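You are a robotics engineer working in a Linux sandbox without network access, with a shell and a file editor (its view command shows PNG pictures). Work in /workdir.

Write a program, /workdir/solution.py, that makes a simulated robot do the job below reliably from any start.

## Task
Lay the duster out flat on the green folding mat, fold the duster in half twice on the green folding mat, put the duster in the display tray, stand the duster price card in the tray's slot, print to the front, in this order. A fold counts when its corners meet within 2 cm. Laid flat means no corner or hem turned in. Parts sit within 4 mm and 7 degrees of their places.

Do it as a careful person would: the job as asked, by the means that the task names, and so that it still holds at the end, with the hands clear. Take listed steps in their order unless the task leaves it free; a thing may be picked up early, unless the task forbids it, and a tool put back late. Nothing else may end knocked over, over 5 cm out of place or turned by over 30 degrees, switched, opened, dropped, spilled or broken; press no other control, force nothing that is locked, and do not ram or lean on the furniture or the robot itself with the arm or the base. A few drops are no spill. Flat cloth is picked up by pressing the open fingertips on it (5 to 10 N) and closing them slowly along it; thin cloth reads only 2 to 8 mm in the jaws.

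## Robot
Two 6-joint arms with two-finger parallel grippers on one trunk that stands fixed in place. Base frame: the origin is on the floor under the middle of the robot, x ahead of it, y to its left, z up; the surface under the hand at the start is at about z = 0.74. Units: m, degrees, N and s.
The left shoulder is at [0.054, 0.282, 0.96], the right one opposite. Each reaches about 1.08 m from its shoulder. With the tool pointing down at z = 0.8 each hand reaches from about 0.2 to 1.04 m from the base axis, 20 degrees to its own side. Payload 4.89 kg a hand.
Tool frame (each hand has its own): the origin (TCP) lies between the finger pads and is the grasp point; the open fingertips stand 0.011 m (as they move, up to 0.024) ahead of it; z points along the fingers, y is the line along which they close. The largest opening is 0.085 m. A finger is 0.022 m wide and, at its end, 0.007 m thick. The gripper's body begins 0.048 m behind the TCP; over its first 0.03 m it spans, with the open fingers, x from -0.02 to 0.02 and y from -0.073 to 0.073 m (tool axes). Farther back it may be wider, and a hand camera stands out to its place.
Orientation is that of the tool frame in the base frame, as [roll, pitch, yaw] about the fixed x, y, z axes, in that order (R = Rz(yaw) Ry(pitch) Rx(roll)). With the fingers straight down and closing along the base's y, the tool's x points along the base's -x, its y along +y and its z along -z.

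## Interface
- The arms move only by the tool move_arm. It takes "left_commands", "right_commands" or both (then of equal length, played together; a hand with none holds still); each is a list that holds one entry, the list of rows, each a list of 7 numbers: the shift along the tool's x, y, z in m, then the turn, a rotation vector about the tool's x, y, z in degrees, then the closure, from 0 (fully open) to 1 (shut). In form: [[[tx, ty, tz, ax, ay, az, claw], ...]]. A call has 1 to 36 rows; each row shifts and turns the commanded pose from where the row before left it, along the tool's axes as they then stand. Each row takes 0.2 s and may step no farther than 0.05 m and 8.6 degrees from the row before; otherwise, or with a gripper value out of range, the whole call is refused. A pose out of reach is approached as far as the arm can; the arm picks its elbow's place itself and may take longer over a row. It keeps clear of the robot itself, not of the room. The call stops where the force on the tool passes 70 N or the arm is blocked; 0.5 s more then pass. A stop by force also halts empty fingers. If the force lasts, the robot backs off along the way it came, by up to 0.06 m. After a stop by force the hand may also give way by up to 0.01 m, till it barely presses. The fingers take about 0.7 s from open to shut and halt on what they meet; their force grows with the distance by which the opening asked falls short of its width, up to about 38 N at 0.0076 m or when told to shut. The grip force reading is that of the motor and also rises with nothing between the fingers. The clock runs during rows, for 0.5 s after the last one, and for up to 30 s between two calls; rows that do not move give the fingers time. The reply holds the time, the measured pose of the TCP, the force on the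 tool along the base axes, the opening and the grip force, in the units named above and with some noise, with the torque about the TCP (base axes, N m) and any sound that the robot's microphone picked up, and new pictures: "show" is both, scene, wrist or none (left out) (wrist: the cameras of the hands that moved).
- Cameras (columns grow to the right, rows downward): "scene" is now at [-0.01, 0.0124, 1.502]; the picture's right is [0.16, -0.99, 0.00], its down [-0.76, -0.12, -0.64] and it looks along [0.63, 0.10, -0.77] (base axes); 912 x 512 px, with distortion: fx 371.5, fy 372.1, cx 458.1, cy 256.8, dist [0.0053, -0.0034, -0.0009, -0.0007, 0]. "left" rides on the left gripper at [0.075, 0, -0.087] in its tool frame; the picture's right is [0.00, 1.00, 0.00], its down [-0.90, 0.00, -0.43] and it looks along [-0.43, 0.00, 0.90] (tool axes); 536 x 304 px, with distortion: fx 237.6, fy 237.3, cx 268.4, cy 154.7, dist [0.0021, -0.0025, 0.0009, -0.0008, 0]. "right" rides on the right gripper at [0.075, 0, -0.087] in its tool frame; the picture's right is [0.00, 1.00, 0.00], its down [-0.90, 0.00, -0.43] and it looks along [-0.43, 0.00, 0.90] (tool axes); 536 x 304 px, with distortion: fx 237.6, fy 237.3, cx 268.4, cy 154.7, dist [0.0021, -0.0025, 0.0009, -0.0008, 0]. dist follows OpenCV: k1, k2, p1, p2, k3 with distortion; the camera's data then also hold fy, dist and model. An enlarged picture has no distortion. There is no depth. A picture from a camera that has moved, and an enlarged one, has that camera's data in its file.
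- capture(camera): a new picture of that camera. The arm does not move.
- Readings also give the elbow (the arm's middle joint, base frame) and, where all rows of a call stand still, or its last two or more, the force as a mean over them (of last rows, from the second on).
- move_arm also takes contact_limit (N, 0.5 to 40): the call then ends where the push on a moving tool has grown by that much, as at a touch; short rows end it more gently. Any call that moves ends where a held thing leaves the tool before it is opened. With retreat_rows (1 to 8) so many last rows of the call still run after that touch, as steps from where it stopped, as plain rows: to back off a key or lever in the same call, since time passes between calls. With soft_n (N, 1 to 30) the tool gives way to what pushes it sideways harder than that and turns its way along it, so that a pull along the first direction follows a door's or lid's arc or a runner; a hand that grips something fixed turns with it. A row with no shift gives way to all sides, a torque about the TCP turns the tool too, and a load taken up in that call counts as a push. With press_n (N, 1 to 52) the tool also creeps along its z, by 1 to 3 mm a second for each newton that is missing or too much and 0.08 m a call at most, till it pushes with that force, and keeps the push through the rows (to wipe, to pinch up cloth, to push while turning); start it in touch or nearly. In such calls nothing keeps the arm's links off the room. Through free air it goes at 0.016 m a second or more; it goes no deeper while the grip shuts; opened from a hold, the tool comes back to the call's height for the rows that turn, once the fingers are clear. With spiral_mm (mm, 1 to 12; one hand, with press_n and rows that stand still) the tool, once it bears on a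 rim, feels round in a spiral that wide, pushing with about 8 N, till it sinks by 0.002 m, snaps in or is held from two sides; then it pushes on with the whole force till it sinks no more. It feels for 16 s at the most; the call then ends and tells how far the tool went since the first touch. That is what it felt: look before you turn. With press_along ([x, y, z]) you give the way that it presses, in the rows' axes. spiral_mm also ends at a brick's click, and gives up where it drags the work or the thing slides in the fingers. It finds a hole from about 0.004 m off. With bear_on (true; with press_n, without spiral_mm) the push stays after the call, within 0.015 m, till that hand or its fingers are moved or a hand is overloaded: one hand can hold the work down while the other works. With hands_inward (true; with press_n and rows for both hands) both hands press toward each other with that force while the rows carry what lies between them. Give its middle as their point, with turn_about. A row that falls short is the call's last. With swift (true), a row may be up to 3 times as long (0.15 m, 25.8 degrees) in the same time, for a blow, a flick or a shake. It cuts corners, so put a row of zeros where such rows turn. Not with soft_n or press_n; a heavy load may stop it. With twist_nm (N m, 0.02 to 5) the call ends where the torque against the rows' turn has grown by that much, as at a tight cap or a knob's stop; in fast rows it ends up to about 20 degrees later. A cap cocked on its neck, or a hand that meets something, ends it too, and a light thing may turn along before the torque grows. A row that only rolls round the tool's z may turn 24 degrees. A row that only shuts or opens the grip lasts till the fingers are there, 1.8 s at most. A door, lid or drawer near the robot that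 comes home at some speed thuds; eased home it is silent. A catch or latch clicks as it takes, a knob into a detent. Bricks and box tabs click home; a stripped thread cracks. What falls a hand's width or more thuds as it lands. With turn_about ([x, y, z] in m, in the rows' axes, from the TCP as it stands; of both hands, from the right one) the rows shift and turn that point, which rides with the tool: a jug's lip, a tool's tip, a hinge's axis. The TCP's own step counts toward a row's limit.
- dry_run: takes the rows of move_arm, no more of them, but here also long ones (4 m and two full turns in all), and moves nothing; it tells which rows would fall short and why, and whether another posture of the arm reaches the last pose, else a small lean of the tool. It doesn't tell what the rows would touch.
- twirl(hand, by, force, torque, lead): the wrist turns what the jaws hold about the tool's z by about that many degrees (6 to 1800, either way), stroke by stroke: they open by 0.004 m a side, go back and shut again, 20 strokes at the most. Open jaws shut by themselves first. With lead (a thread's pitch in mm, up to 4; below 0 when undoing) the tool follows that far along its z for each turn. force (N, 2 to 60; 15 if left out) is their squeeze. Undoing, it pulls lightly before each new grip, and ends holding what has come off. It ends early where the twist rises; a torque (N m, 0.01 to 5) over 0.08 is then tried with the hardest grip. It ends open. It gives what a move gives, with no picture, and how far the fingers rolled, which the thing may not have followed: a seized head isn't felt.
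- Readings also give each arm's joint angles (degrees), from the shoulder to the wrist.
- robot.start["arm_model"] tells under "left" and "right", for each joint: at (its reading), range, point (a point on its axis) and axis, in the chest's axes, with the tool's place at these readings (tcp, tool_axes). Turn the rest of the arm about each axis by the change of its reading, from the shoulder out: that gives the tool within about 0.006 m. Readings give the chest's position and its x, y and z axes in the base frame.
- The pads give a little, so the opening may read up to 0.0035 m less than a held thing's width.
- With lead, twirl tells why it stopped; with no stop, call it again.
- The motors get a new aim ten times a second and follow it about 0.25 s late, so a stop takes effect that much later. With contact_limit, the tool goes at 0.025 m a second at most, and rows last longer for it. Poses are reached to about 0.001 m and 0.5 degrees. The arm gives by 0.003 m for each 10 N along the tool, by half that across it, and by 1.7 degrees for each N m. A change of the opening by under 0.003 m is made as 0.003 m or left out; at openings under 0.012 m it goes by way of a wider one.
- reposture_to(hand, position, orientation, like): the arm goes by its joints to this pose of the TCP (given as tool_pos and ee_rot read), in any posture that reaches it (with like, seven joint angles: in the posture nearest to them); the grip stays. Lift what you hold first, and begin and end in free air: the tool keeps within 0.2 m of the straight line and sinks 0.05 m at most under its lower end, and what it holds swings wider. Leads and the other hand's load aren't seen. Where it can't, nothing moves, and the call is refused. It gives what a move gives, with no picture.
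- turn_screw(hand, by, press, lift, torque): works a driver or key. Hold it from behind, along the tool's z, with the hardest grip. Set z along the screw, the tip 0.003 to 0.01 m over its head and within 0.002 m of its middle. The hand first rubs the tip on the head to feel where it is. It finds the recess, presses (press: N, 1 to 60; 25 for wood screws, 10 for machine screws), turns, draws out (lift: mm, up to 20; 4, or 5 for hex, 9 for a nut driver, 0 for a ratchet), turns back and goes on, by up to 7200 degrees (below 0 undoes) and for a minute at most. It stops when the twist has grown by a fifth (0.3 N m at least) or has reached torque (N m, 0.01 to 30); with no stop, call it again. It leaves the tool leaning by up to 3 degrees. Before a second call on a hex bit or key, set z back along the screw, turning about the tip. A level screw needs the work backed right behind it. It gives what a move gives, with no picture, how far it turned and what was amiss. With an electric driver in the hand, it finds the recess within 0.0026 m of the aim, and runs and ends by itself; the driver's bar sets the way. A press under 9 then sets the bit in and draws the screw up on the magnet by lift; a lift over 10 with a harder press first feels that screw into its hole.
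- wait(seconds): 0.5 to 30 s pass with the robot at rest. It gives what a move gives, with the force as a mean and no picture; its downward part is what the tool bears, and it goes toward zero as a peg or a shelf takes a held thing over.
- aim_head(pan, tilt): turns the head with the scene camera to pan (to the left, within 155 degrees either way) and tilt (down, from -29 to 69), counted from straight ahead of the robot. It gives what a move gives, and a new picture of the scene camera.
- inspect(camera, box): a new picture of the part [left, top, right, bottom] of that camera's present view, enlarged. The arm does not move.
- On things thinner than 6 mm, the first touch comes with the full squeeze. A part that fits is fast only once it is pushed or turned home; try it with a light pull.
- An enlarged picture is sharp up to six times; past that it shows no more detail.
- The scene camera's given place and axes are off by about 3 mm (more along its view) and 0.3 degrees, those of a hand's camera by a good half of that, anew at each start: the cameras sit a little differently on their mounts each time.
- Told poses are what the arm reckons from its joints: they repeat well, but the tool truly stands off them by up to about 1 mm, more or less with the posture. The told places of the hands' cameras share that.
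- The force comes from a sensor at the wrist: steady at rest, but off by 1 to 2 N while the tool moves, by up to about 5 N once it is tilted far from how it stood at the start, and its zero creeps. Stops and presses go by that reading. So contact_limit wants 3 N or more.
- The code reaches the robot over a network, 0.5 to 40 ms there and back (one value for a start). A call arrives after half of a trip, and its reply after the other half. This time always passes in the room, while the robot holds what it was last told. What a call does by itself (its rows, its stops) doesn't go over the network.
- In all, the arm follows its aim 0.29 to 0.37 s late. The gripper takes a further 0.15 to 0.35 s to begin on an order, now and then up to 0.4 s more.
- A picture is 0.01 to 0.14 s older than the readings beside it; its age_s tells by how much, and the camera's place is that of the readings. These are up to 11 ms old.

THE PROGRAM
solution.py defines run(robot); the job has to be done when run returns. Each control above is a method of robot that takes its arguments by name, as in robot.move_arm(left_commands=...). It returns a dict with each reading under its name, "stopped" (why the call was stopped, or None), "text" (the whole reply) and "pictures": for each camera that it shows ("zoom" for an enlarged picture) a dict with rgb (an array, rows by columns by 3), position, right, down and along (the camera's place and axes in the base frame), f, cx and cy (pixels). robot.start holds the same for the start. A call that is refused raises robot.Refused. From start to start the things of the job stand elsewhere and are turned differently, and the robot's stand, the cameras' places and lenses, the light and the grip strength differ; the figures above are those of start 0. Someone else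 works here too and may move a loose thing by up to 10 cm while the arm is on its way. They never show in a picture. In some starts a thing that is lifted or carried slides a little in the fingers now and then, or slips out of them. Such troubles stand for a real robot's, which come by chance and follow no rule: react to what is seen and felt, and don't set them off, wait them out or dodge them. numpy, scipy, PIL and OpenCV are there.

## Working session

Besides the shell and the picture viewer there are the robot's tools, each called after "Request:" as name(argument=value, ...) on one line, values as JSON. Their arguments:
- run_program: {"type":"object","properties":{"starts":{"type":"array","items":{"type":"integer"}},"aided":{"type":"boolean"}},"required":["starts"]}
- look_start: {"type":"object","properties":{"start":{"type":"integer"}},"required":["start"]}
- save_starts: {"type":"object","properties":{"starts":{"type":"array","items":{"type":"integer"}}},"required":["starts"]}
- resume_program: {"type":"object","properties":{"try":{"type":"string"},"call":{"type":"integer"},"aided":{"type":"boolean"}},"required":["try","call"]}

Start 0 reads:
t: 0.0
left_tool_pos: [0.4939, 0.2661, 1.0807]
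left_ee_rot: [-180.0, -0.1, 180.0]
left_contact_force: [0.0, 0.0, 0.0]
left_torque: [0.0, 0.0, 0.0]
left_grip_width: 0.0851
left_grasp_force: 0.2
left_joint angles: [2.6, -6.3, 0.0, 105.0, 98.6, 90.0, 2.6]
left_elbow: [0.013, 0.415, 1.3821]
right_tool_pos: [0.552, -0.098, 1.0603]
right_ee_rot: [180.0, 0.0, -180.0]
right_contact_force: [0.0, 0.0, 0.0]
right_torque: [0.0, 0.0, 0.0]
right_grip_width: 0.0851
right_grasp_force: 0.1
right_joint angles: [20.0, 11.9, 0.0, 88.9, 100.8, 90.0, 20.0]
right_elbow: [0.1401, -0.3839, 1.3761]
chest position: [0.0, -0.0, 0.9601]
chest axes: [[1.0, 0.0, 0.0], [0.0, 1.0, 0.0], [0.0, 0.0, 1.0]]
head pan, tilt: [9.2, 50.1]
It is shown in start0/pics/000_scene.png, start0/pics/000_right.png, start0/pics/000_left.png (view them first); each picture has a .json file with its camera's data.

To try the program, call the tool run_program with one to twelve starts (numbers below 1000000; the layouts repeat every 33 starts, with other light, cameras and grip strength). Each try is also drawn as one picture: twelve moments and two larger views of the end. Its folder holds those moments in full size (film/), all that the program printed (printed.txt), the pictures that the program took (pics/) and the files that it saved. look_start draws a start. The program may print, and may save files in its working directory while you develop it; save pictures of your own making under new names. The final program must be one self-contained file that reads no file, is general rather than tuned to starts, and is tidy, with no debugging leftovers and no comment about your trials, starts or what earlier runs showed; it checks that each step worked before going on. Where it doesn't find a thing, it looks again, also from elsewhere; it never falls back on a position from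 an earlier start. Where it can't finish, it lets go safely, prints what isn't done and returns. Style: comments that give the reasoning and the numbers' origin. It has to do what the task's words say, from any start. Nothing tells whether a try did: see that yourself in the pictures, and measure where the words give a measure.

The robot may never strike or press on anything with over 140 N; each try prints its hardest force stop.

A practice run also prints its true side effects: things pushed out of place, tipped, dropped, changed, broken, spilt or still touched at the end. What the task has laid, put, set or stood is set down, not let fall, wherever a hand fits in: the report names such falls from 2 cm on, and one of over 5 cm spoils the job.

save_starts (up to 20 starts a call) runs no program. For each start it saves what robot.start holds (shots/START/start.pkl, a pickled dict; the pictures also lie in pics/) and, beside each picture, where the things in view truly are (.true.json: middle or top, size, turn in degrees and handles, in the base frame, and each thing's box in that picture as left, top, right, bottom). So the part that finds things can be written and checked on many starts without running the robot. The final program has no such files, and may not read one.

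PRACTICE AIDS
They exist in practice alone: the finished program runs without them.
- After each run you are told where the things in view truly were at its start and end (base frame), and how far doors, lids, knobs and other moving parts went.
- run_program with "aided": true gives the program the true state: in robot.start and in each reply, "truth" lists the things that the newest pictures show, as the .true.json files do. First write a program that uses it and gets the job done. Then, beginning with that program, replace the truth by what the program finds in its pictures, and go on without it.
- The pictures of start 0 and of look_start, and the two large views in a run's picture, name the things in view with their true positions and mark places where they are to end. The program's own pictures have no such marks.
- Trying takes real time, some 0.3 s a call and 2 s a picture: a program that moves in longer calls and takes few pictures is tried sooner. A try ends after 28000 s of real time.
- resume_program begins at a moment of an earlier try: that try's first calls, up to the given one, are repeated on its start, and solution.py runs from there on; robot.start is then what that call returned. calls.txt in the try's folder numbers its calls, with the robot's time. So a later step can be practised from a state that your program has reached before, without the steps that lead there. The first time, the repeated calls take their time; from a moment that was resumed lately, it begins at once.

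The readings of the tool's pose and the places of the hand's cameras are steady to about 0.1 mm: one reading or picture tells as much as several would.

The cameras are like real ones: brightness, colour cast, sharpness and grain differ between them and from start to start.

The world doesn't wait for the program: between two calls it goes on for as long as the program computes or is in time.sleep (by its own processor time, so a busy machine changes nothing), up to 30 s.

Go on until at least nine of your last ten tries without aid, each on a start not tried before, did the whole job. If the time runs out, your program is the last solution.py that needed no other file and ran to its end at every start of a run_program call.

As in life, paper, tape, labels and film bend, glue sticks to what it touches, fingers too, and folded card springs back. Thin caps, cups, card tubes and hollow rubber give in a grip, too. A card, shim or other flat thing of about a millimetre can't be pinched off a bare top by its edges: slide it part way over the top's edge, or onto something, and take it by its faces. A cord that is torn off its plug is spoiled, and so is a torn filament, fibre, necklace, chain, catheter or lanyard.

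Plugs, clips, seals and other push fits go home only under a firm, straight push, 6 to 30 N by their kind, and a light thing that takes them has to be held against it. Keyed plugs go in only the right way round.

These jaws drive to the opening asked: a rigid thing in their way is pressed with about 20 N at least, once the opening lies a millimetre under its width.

```bash
cd /workdir; ls -laR . | head -50; cat start0/pics/*.json; nproc; free -g; python3 -c "import cv2, scipy, numpy; print(cv2.__version__, scipy.__version__, numpy.__version__)"
```

```text
.:
total 16
drwxr-xr-x  4 agent agent 4096 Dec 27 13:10 .
drwxr-xr-x 22 root  root  4096 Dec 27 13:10 ..
drwxr-xr-x  2 agent agent 4096 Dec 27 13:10 pics
drwxr-xr-x  3 agent agent 4096 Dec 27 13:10 start0

./pics:
total 8
drwxr-xr-x 2 agent agent 4096 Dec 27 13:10 .
drwxr-xr-x 4 agent agent 4096 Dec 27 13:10 ..

./start0:
total 12
drwxr-xr-x 3 agent agent 4096 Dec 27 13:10 .
drwxr-xr-x 4 agent agent 4096 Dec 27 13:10 ..
drwxr-xr-x 2 agent agent 4096 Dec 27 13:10 pics

./start0/pics:
total 980
drwxr-xr-x 2 agent agent   4096 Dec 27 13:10 .
drwxr-xr-x 3 agent agent   4096 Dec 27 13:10 ..
-rw-r--r-- 1 agent agent    275 Jan  1  1970 000_left.json
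-rw-r--r-- 1 agent agent 225399 Jan  1  1970 000_left.png
-rw-r--r-- 1 agent agent    274 Jan  1  1970 000_right.json
-rw-r--r-- 1 agent agent 179622 Jan  1  1970 000_right.png
-rw-r--r-- 1 agent agent    274 Jan  1  1970 000_scene.json
-rw-r--r-- 1 agent agent 569397 Jan  1  1970 000_scene.png
{"position": [0.4195, 0.2654, 1.1685], "right": [-0.0004, 1.0, -0.0003], "down": [0.9036, 0.0005, 0.4285], "along": [0.4285, -0.0001, -0.9036], "f": 237.6, "cx": 268.4, "cy": 154.7, "fy": 237.3, "dist": [0.0021, -0.0025, 0.0009, -0.0008, 0], "model": "radial", "age_s": 0.03}{"position": [0.4776, -0.0979, 1.1476], "right": [-0.0002, 1.0, 0.0006], "down": [0.903, -0.0001, 0.4296], "along": [0.4296, 0.0007, -0.903], "f": 237.6, "cx": 268.4, "cy": 154.7, "fy": 237.3, "dist": [0.0021, -0.0025, 0.0009, -0.0008, 0], "model": "radial", "age_s": 0.018}{"position": [-0.01, 0.0124, 1.502], "right": [0.1605, -0.987, 0.0], "down": [-0.7567, -0.1231, -0.642], "along": [0.6337, 0.1031, -0.7667], "f": 371.5, "cx": 458.1, "cy": 256.8, "fy": 372.1, "dist": [0.0053, -0.0034, -0.0009, -0.0007, 0], "model": "radial", "age_s": 0.039}2
               total        used        free      shared  buff/cache   available
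Mem:               3           0           3           0           0           3
Swap:              0           0           0
4.12.0 1.16.1 2.3.5
```

View /workdir/start0/pics/000_scene.png

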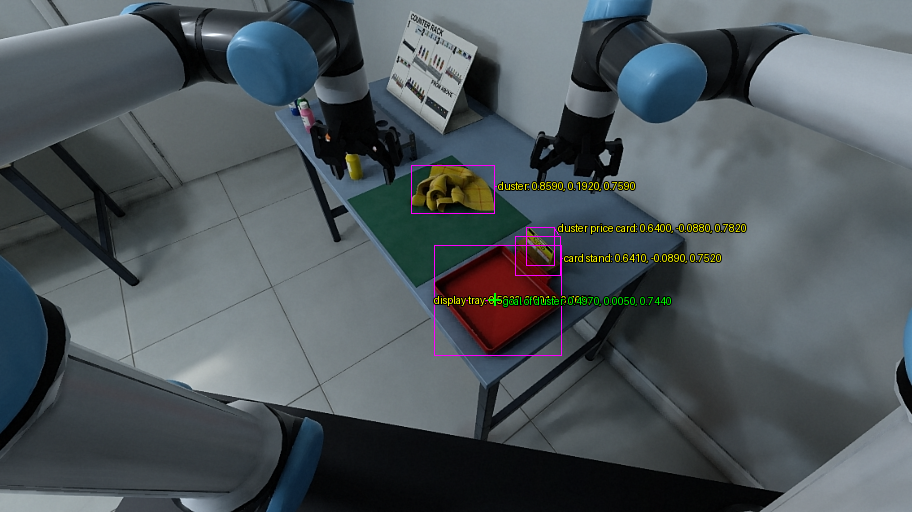

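View /workdir/start0/pics/000_right.png

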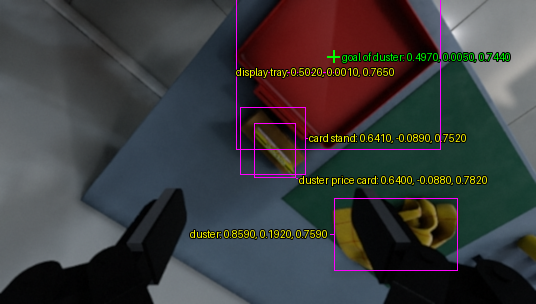

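View /workdir/start0/pics/000_left.png

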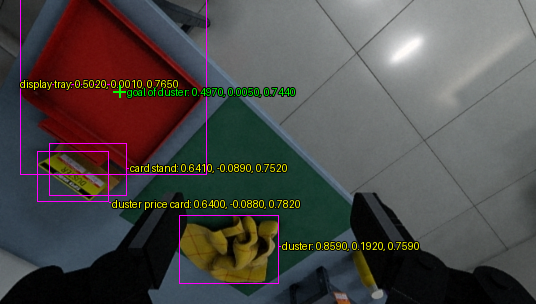

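Request:
save_starts(starts=[0,1,2,3,4,5,6,7,8,9,10,11,12,13,14,15,16,17,18,19])

```text
shots/0: start.pkl, pics/000_scene.true.json, pics/000_right.true.json, pics/000_left.true.json
shots/1: start.pkl, pics/000_scene.true.json, pics/000_right.true.json, pics/000_left.true.json
shots/2: start.pkl, pics/000_scene.true.json, pics/000_right.true.json, pics/000_left.true.json
shots/3: start.pkl, pics/000_scene.true.json, pics/000_right.true.json, pics/000_left.true.json
shots/4: start.pkl, pics/000_scene.true.json, pics/000_right.true.json, pics/000_left.true.json
shots/5: start.pkl, pics/000_scene.true.json, pics/000_right.true.json, pics/000_left.true.json
shots/6: start.pkl, pics/000_scene.true.json, pics/000_right.true.json, pics/000_left.true.json
shots/7: start.pkl, pics/000_scene.true.json, pics/000_right.true.json, pics/000_left.true.json
shots/8: start.pkl, pics/000_scene.true.json, pics/000_right.true.json, pics/000_left.true.json
shots/9: start.pkl, pics/000_scene.true.json, pics/000_right.true.json, pics/000_left.true.json
shots/10: start.pkl, pics/000_scene.true.json, pics/000_right.true.json, pics/000_left.true.json
shots/11: start.pkl, pics/000_scene.true.json, pics/000_right.true.json, pics/000_left.true.json
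shots/12: start.pkl, pics/000_scene.true.json, pics/000_right.true.json, pics/000_left.true.json
shots/13: start.pkl, pics/000_scene.true.json, pics/000_right.true.json, pics/000_left.true.json
shots/14: start.pkl, pics/000_scene.true.json, pics/000_right.true.json, pics/000_left.true.json
shots/15: start.pkl, pics/000_scene.true.json, pics/000_right.true.json, pics/000_left.true.json
shots/16: start.pkl, pics/000_scene.true.json, pics/000_right.true.json, pics/000_left.true.json
shots/17: start.pkl, pics/000_scene.true.json, pics/000_right.true.json, pics/000_left.true.json
shots/18: start.pkl, pics/000_scene.true.json, pics/000_right.true.json, pics/000_left.true.json
shots/19: start.pkl, pics/000_scene.true.json, pics/000_right.true.json, pics/000_left.true.json
```

Request:
save_starts(starts=[20,21,22,23,24,25,26,27,28,29,30,31,32])

```text
shots/20: start.pkl, pics/000_scene.true.json, pics/000_right.true.json, pics/000_left.true.json
shots/21: start.pkl, pics/000_scene.true.json, pics/000_right.true.json, pics/000_left.true.json
shots/22: start.pkl, pics/000_scene.true.json, pics/000_right.true.json, pics/000_left.true.json
shots/23: start.pkl, pics/000_scene.true.json, pics/000_right.true.json, pics/000_left.true.json
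shots/24: start.pkl, pics/000_scene.true.json, pics/000_right.true.json, pics/000_left.true.json
shots/25: start.pkl, pics/000_scene.true.json, pics/000_right.true.json, pics/000_left.true.json
shots/26: start.pkl, pics/000_scene.true.json, pics/000_right.true.json, pics/000_left.true.json
shots/27: start.pkl, pics/000_scene.true.json, pics/000_right.true.json, pics/000_left.true.json
shots/28: start.pkl, pics/000_scene.true.json, pics/000_right.true.json, pics/000_left.true.json
shots/29: start.pkl, pics/000_scene.true.json, pics/000_right.true.json, pics/000_left.true.json
shots/30: start.pkl, pics/000_scene.true.json, pics/000_right.true.json, pics/000_left.true.json
shots/31: start.pkl, pics/000_scene.true.json, pics/000_right.true.json, pics/000_left.true.json
shots/32: start.pkl, pics/000_scene.true.json, pics/000_right.true.json, pics/000_left.true.json
```

```bash
cd /workdir; ls shots/0/pics; cat shots/0/pics/000_scene.true.json; echo; python3 -c "
import pickle,numpy as np
d=pickle.load(open('shots/0/start.pkl','rb'))
for k,v in d.items():
    if k=='pictures':
        for c,p in v.items(): print(c,{a:(b if a!='rgb' else b.shape) for a,b in p.items()})
    else: print(k,':',v)
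"
```

```text
000_left.json
000_left.png
000_left.true.json
000_right.json
000_right.png
000_right.true.json
000_scene.json
000_scene.png
000_scene.true.json
{"time_s": 0.0, "things": [{"name": "duster", "centre": [0.859, 0.192, 0.759], "corners": [[0.803, 0.039, 0.743], [0.917, 0.073, 0.743], [0.993, 0.248, 0.743], [0.787, 0.285, 0.747]], "top_z": 0.804, "own_corners": [[0.842, 0.275, 0.743], [0.771, 0.186, 0.743], [0.803, 0.039, 0.743], [0.993, 0.248, 0.743]], "lies_open": 0.41, "box": [411, 165, 494, 213]}, {"name": "green folding mat", "top": [0.776, 0.206, 0.742], "size": [0.4, 0.39], "yaw": -135.0}, {"name": "tray", "top": [0.497, 0.005, 0.744], "size": [0.214, 0.214], "yaw": -135.0}, {"name": "duster price card", "centre": [0.64, -0.088, 0.782], "size": [0.098, 0.001, 0.072], "yaw": -139.0, "tilt": 2, "foot_top_z": [0.746, 0.818], "box": [526, 227, 554, 265]}, {"name": "card stand", "centre": [0.641, -0.089, 0.752], "size": [0.12, 0.05, 0.024], "yaw": -139.0, "tilt": 0, "foot_top_z": [0.74, 0.764], "box": [515, 236, 560, 275]}, {"name": "display tray", "centre": [0.502, 0.001, 0.765], "size": [0.22, 0.232, 0.05], "yaw": -135.0, "tilt": 0, "foot_top_z": [0.74, 0.79], "box": [434, 245, 561, 355]}]}
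stopped : None
text : t: 0.0
left_tool_pos: [0.4939, 0.2661, 1.0807]
left_ee_rot: [-180.0, -0.1, 180.0]
left_contact_force: [0.0, 0.0, 0.0]
left_torque: [0.0, 0.0, 0.0]
left_grip_width: 0.0851
left_grasp_force: 0.2
left_joint angles: [2.6, -6.3, 0.0, 105.0, 98.6, 90.0, 2.6]
left_elbow: [0.013, 0.415, 1.3821]
right_tool_pos: [0.552, -0.098, 1.0603]
right_ee_rot: [180.0, 0.0, -180.0]
right_contact_force: [0.0, 0.0, 0.0]
right_torque: [0.0, 0.0, 0.0]
right_grip_width: 0.0851
right_grasp_force: 0.1
right_joint angles: [20.0, 11.9, 0.0, 88.9, 100.8, 90.0, 20.0]
right_elbow: [0.1401, -0.3839, 1.3761]
chest position: [0.0, -0.0, 0.9601]
chest axes: [[1.0, 0.0, 0.0], [0.0, 1.0, 0.0], [0.0, 0.0, 1.0]]
head pan, tilt: [9.2, 50.1]
t : 0.0
left_tool_pos : [0.4939, 0.2661, 1.0807]
left_ee_rot : [-180.0, -0.1, 180.0]
left_contact_force : [0.0, 0.0, 0.0]
left_torque : [0.0, 0.0, 0.0]
left_grip_width : 0.0851
left_grasp_force : 0.2
left_joint angles : [2.6, -6.3, 0.0, 105.0, 98.6, 90.0, 2.6]
left_elbow : [0.013, 0.415, 1.3821]
right_tool_pos : [0.552, -0.098, 1.0603]
right_ee_rot : [180.0, 0.0, -180.0]
right_contact_force : [0.0, 0.0, 0.0]
right_torque : [0.0, 0.0, 0.0]
right_grip_width : 0.0851
right_grasp_force : 0.1
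right_joint angles : [20.0, 11.9, 0.0, 88.9, 100.8, 90.0, 20.0]
right_elbow : [0.1401, -0.3839, 1.3761]
chest position : [0.0, -0.0, 0.9601]
chest axes : [[1.0, 0.0, 0.0], [0.0, 1.0, 0.0], [0.0, 0.0, 1.0]]
head pan, tilt : [9.2, 50.1]
scene {'position': array([-0.01  ,  0.0124,  1.502 ]), 'right': array([ 0.1605, -0.987 ,  0.    ]), 'down': array([-0.7567, -0.1231, -0.642 ]), 'along': array([ 0.6337,  0.1031, -0.7667]), 'f': 371.5, 'cx': 458.1, 'cy': 256.8, 'fy': 372.1, 'dist': array([ 0.0053, -0.0034, -0.0009, -0.0007,  0.    ]), 'model': 'radial', 'age_s': 0.039, 'rgb': (512, 912, 3)}
right {'position': array([ 0.4776, -0.0979,  1.1476]), 'right': array([-2.e-04,  1.e+00,  6.e-04]), 'down': array([ 9.030e-01, -1.000e-04,  4.296e-01]), 'along': array([ 4.296e-01,  7.000e-04, -9.030e-01]), 'f': 237.6, 'cx': 268.4, 'cy': 154.7, 'fy': 237.3, 'dist': array([ 0.0021, -0.0025,  0.0009, -0.0008,  0.    ]), 'model': 'radial', 'age_s': 0.018, 'rgb': (304, 536, 3)}
left {'position': array([0.4195, 0.2654, 1.1685]), 'right': array([-4.e-04,  1.e+00, -3.e-04]), 'down': array([9.036e-01, 5.000e-04, 4.285e-01]), 'along': array([ 4.285e-01, -1.000e-04, -9.036e-01]), 'f': 237.6, 'cx': 268.4, 'cy': 154.7, 'fy': 237.3, 'dist': array([ 0.0021, -0.0025,  0.0009, -0.0008,  0.    ]), 'model': 'radial', 'age_s': 0.03, 'rgb': (304, 536, 3)}
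arm_model : {'left': {'at': [2.63, -6.26, 0.0, 105.0, 98.65, 89.98, 2.63], 'range': [[-170.0, 170.0], [-95.0, 112.0], [0.0, 0.0], [2.0, 164.0], [-66.0, 273.0], [-170.0, 170.0], [-175.0, 175.0]], 'point': [[0.06, 0.42, 0.0], [0.0537, 0.2821, 0.0], [0.0537, 0.2821, 0.0], [0.0134, 0.4151, 0.4225], [0.4004, 0.3974, 0.3629], [0.3946, 0.2705, 0.3629], [0.4944, 0.2659, 0.2628]], 'axis': [[0.0, 0.0, -1.0], [0.0458, 0.9989, 0.0], [0.0, 0.0, 0.0], [0.0458, 0.9989, 0.0], [-0.0458, -0.9989, 0.0], [0.9989, -0.0458, -0.0016], [0.0016, 0.0002, 1.0]], 'slides': [False, False, False, False, False, False, False], 'tcp': [0.4941, 0.2659, 0.1207], 'tool_axes': [[-1.0, -0.0001, 0.0016], [-0.0001, 1.0, -0.0002], [-0.0016, -0.0002, -1.0]]}, 'right': {'at': [20.01, 11.86, 0.0, 88.95, 100.8, 89.95, 20.01], 'range': [[-170.0, 170.0], [-95.0, 112.0], [0.0, 0.0], [2.0, 164.0], [-66.0, 273.0], [-170.0, 170.0], [-175.0, 175.0]], 'point': [[0.06, -0.42, 0.0], [0.0128, -0.2903, 0.0], [0.0128, -0.2903, 0.0], [0.1397, -0.3835, 0.4159], [0.5015, -0.2518, 0.3424], [0.458, -0.1324, 0.3424], [0.5519, -0.0981, 0.2424]], 'axis': [[0.0, 0.0, 1.0], [-0.3422, 0.9396, 0.0], [0.0, 0.0, 0.0], [-0.3422, 0.9396, 0.0], [0.3422, -0.9396, 0.0], [-0.9396, -0.3422, 0.0001], [-0.0004, 0.0007, -1.0]], 'slides': [False, False, False, False, False, False, False], 'tcp': [0.5519, -0.098, 0.1004], 'tool_axes': [[-1.0, 0.0, 0.0004], [0.0, 1.0, 0.0007], [-0.0004, 0.0007, -1.0]]}}
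```

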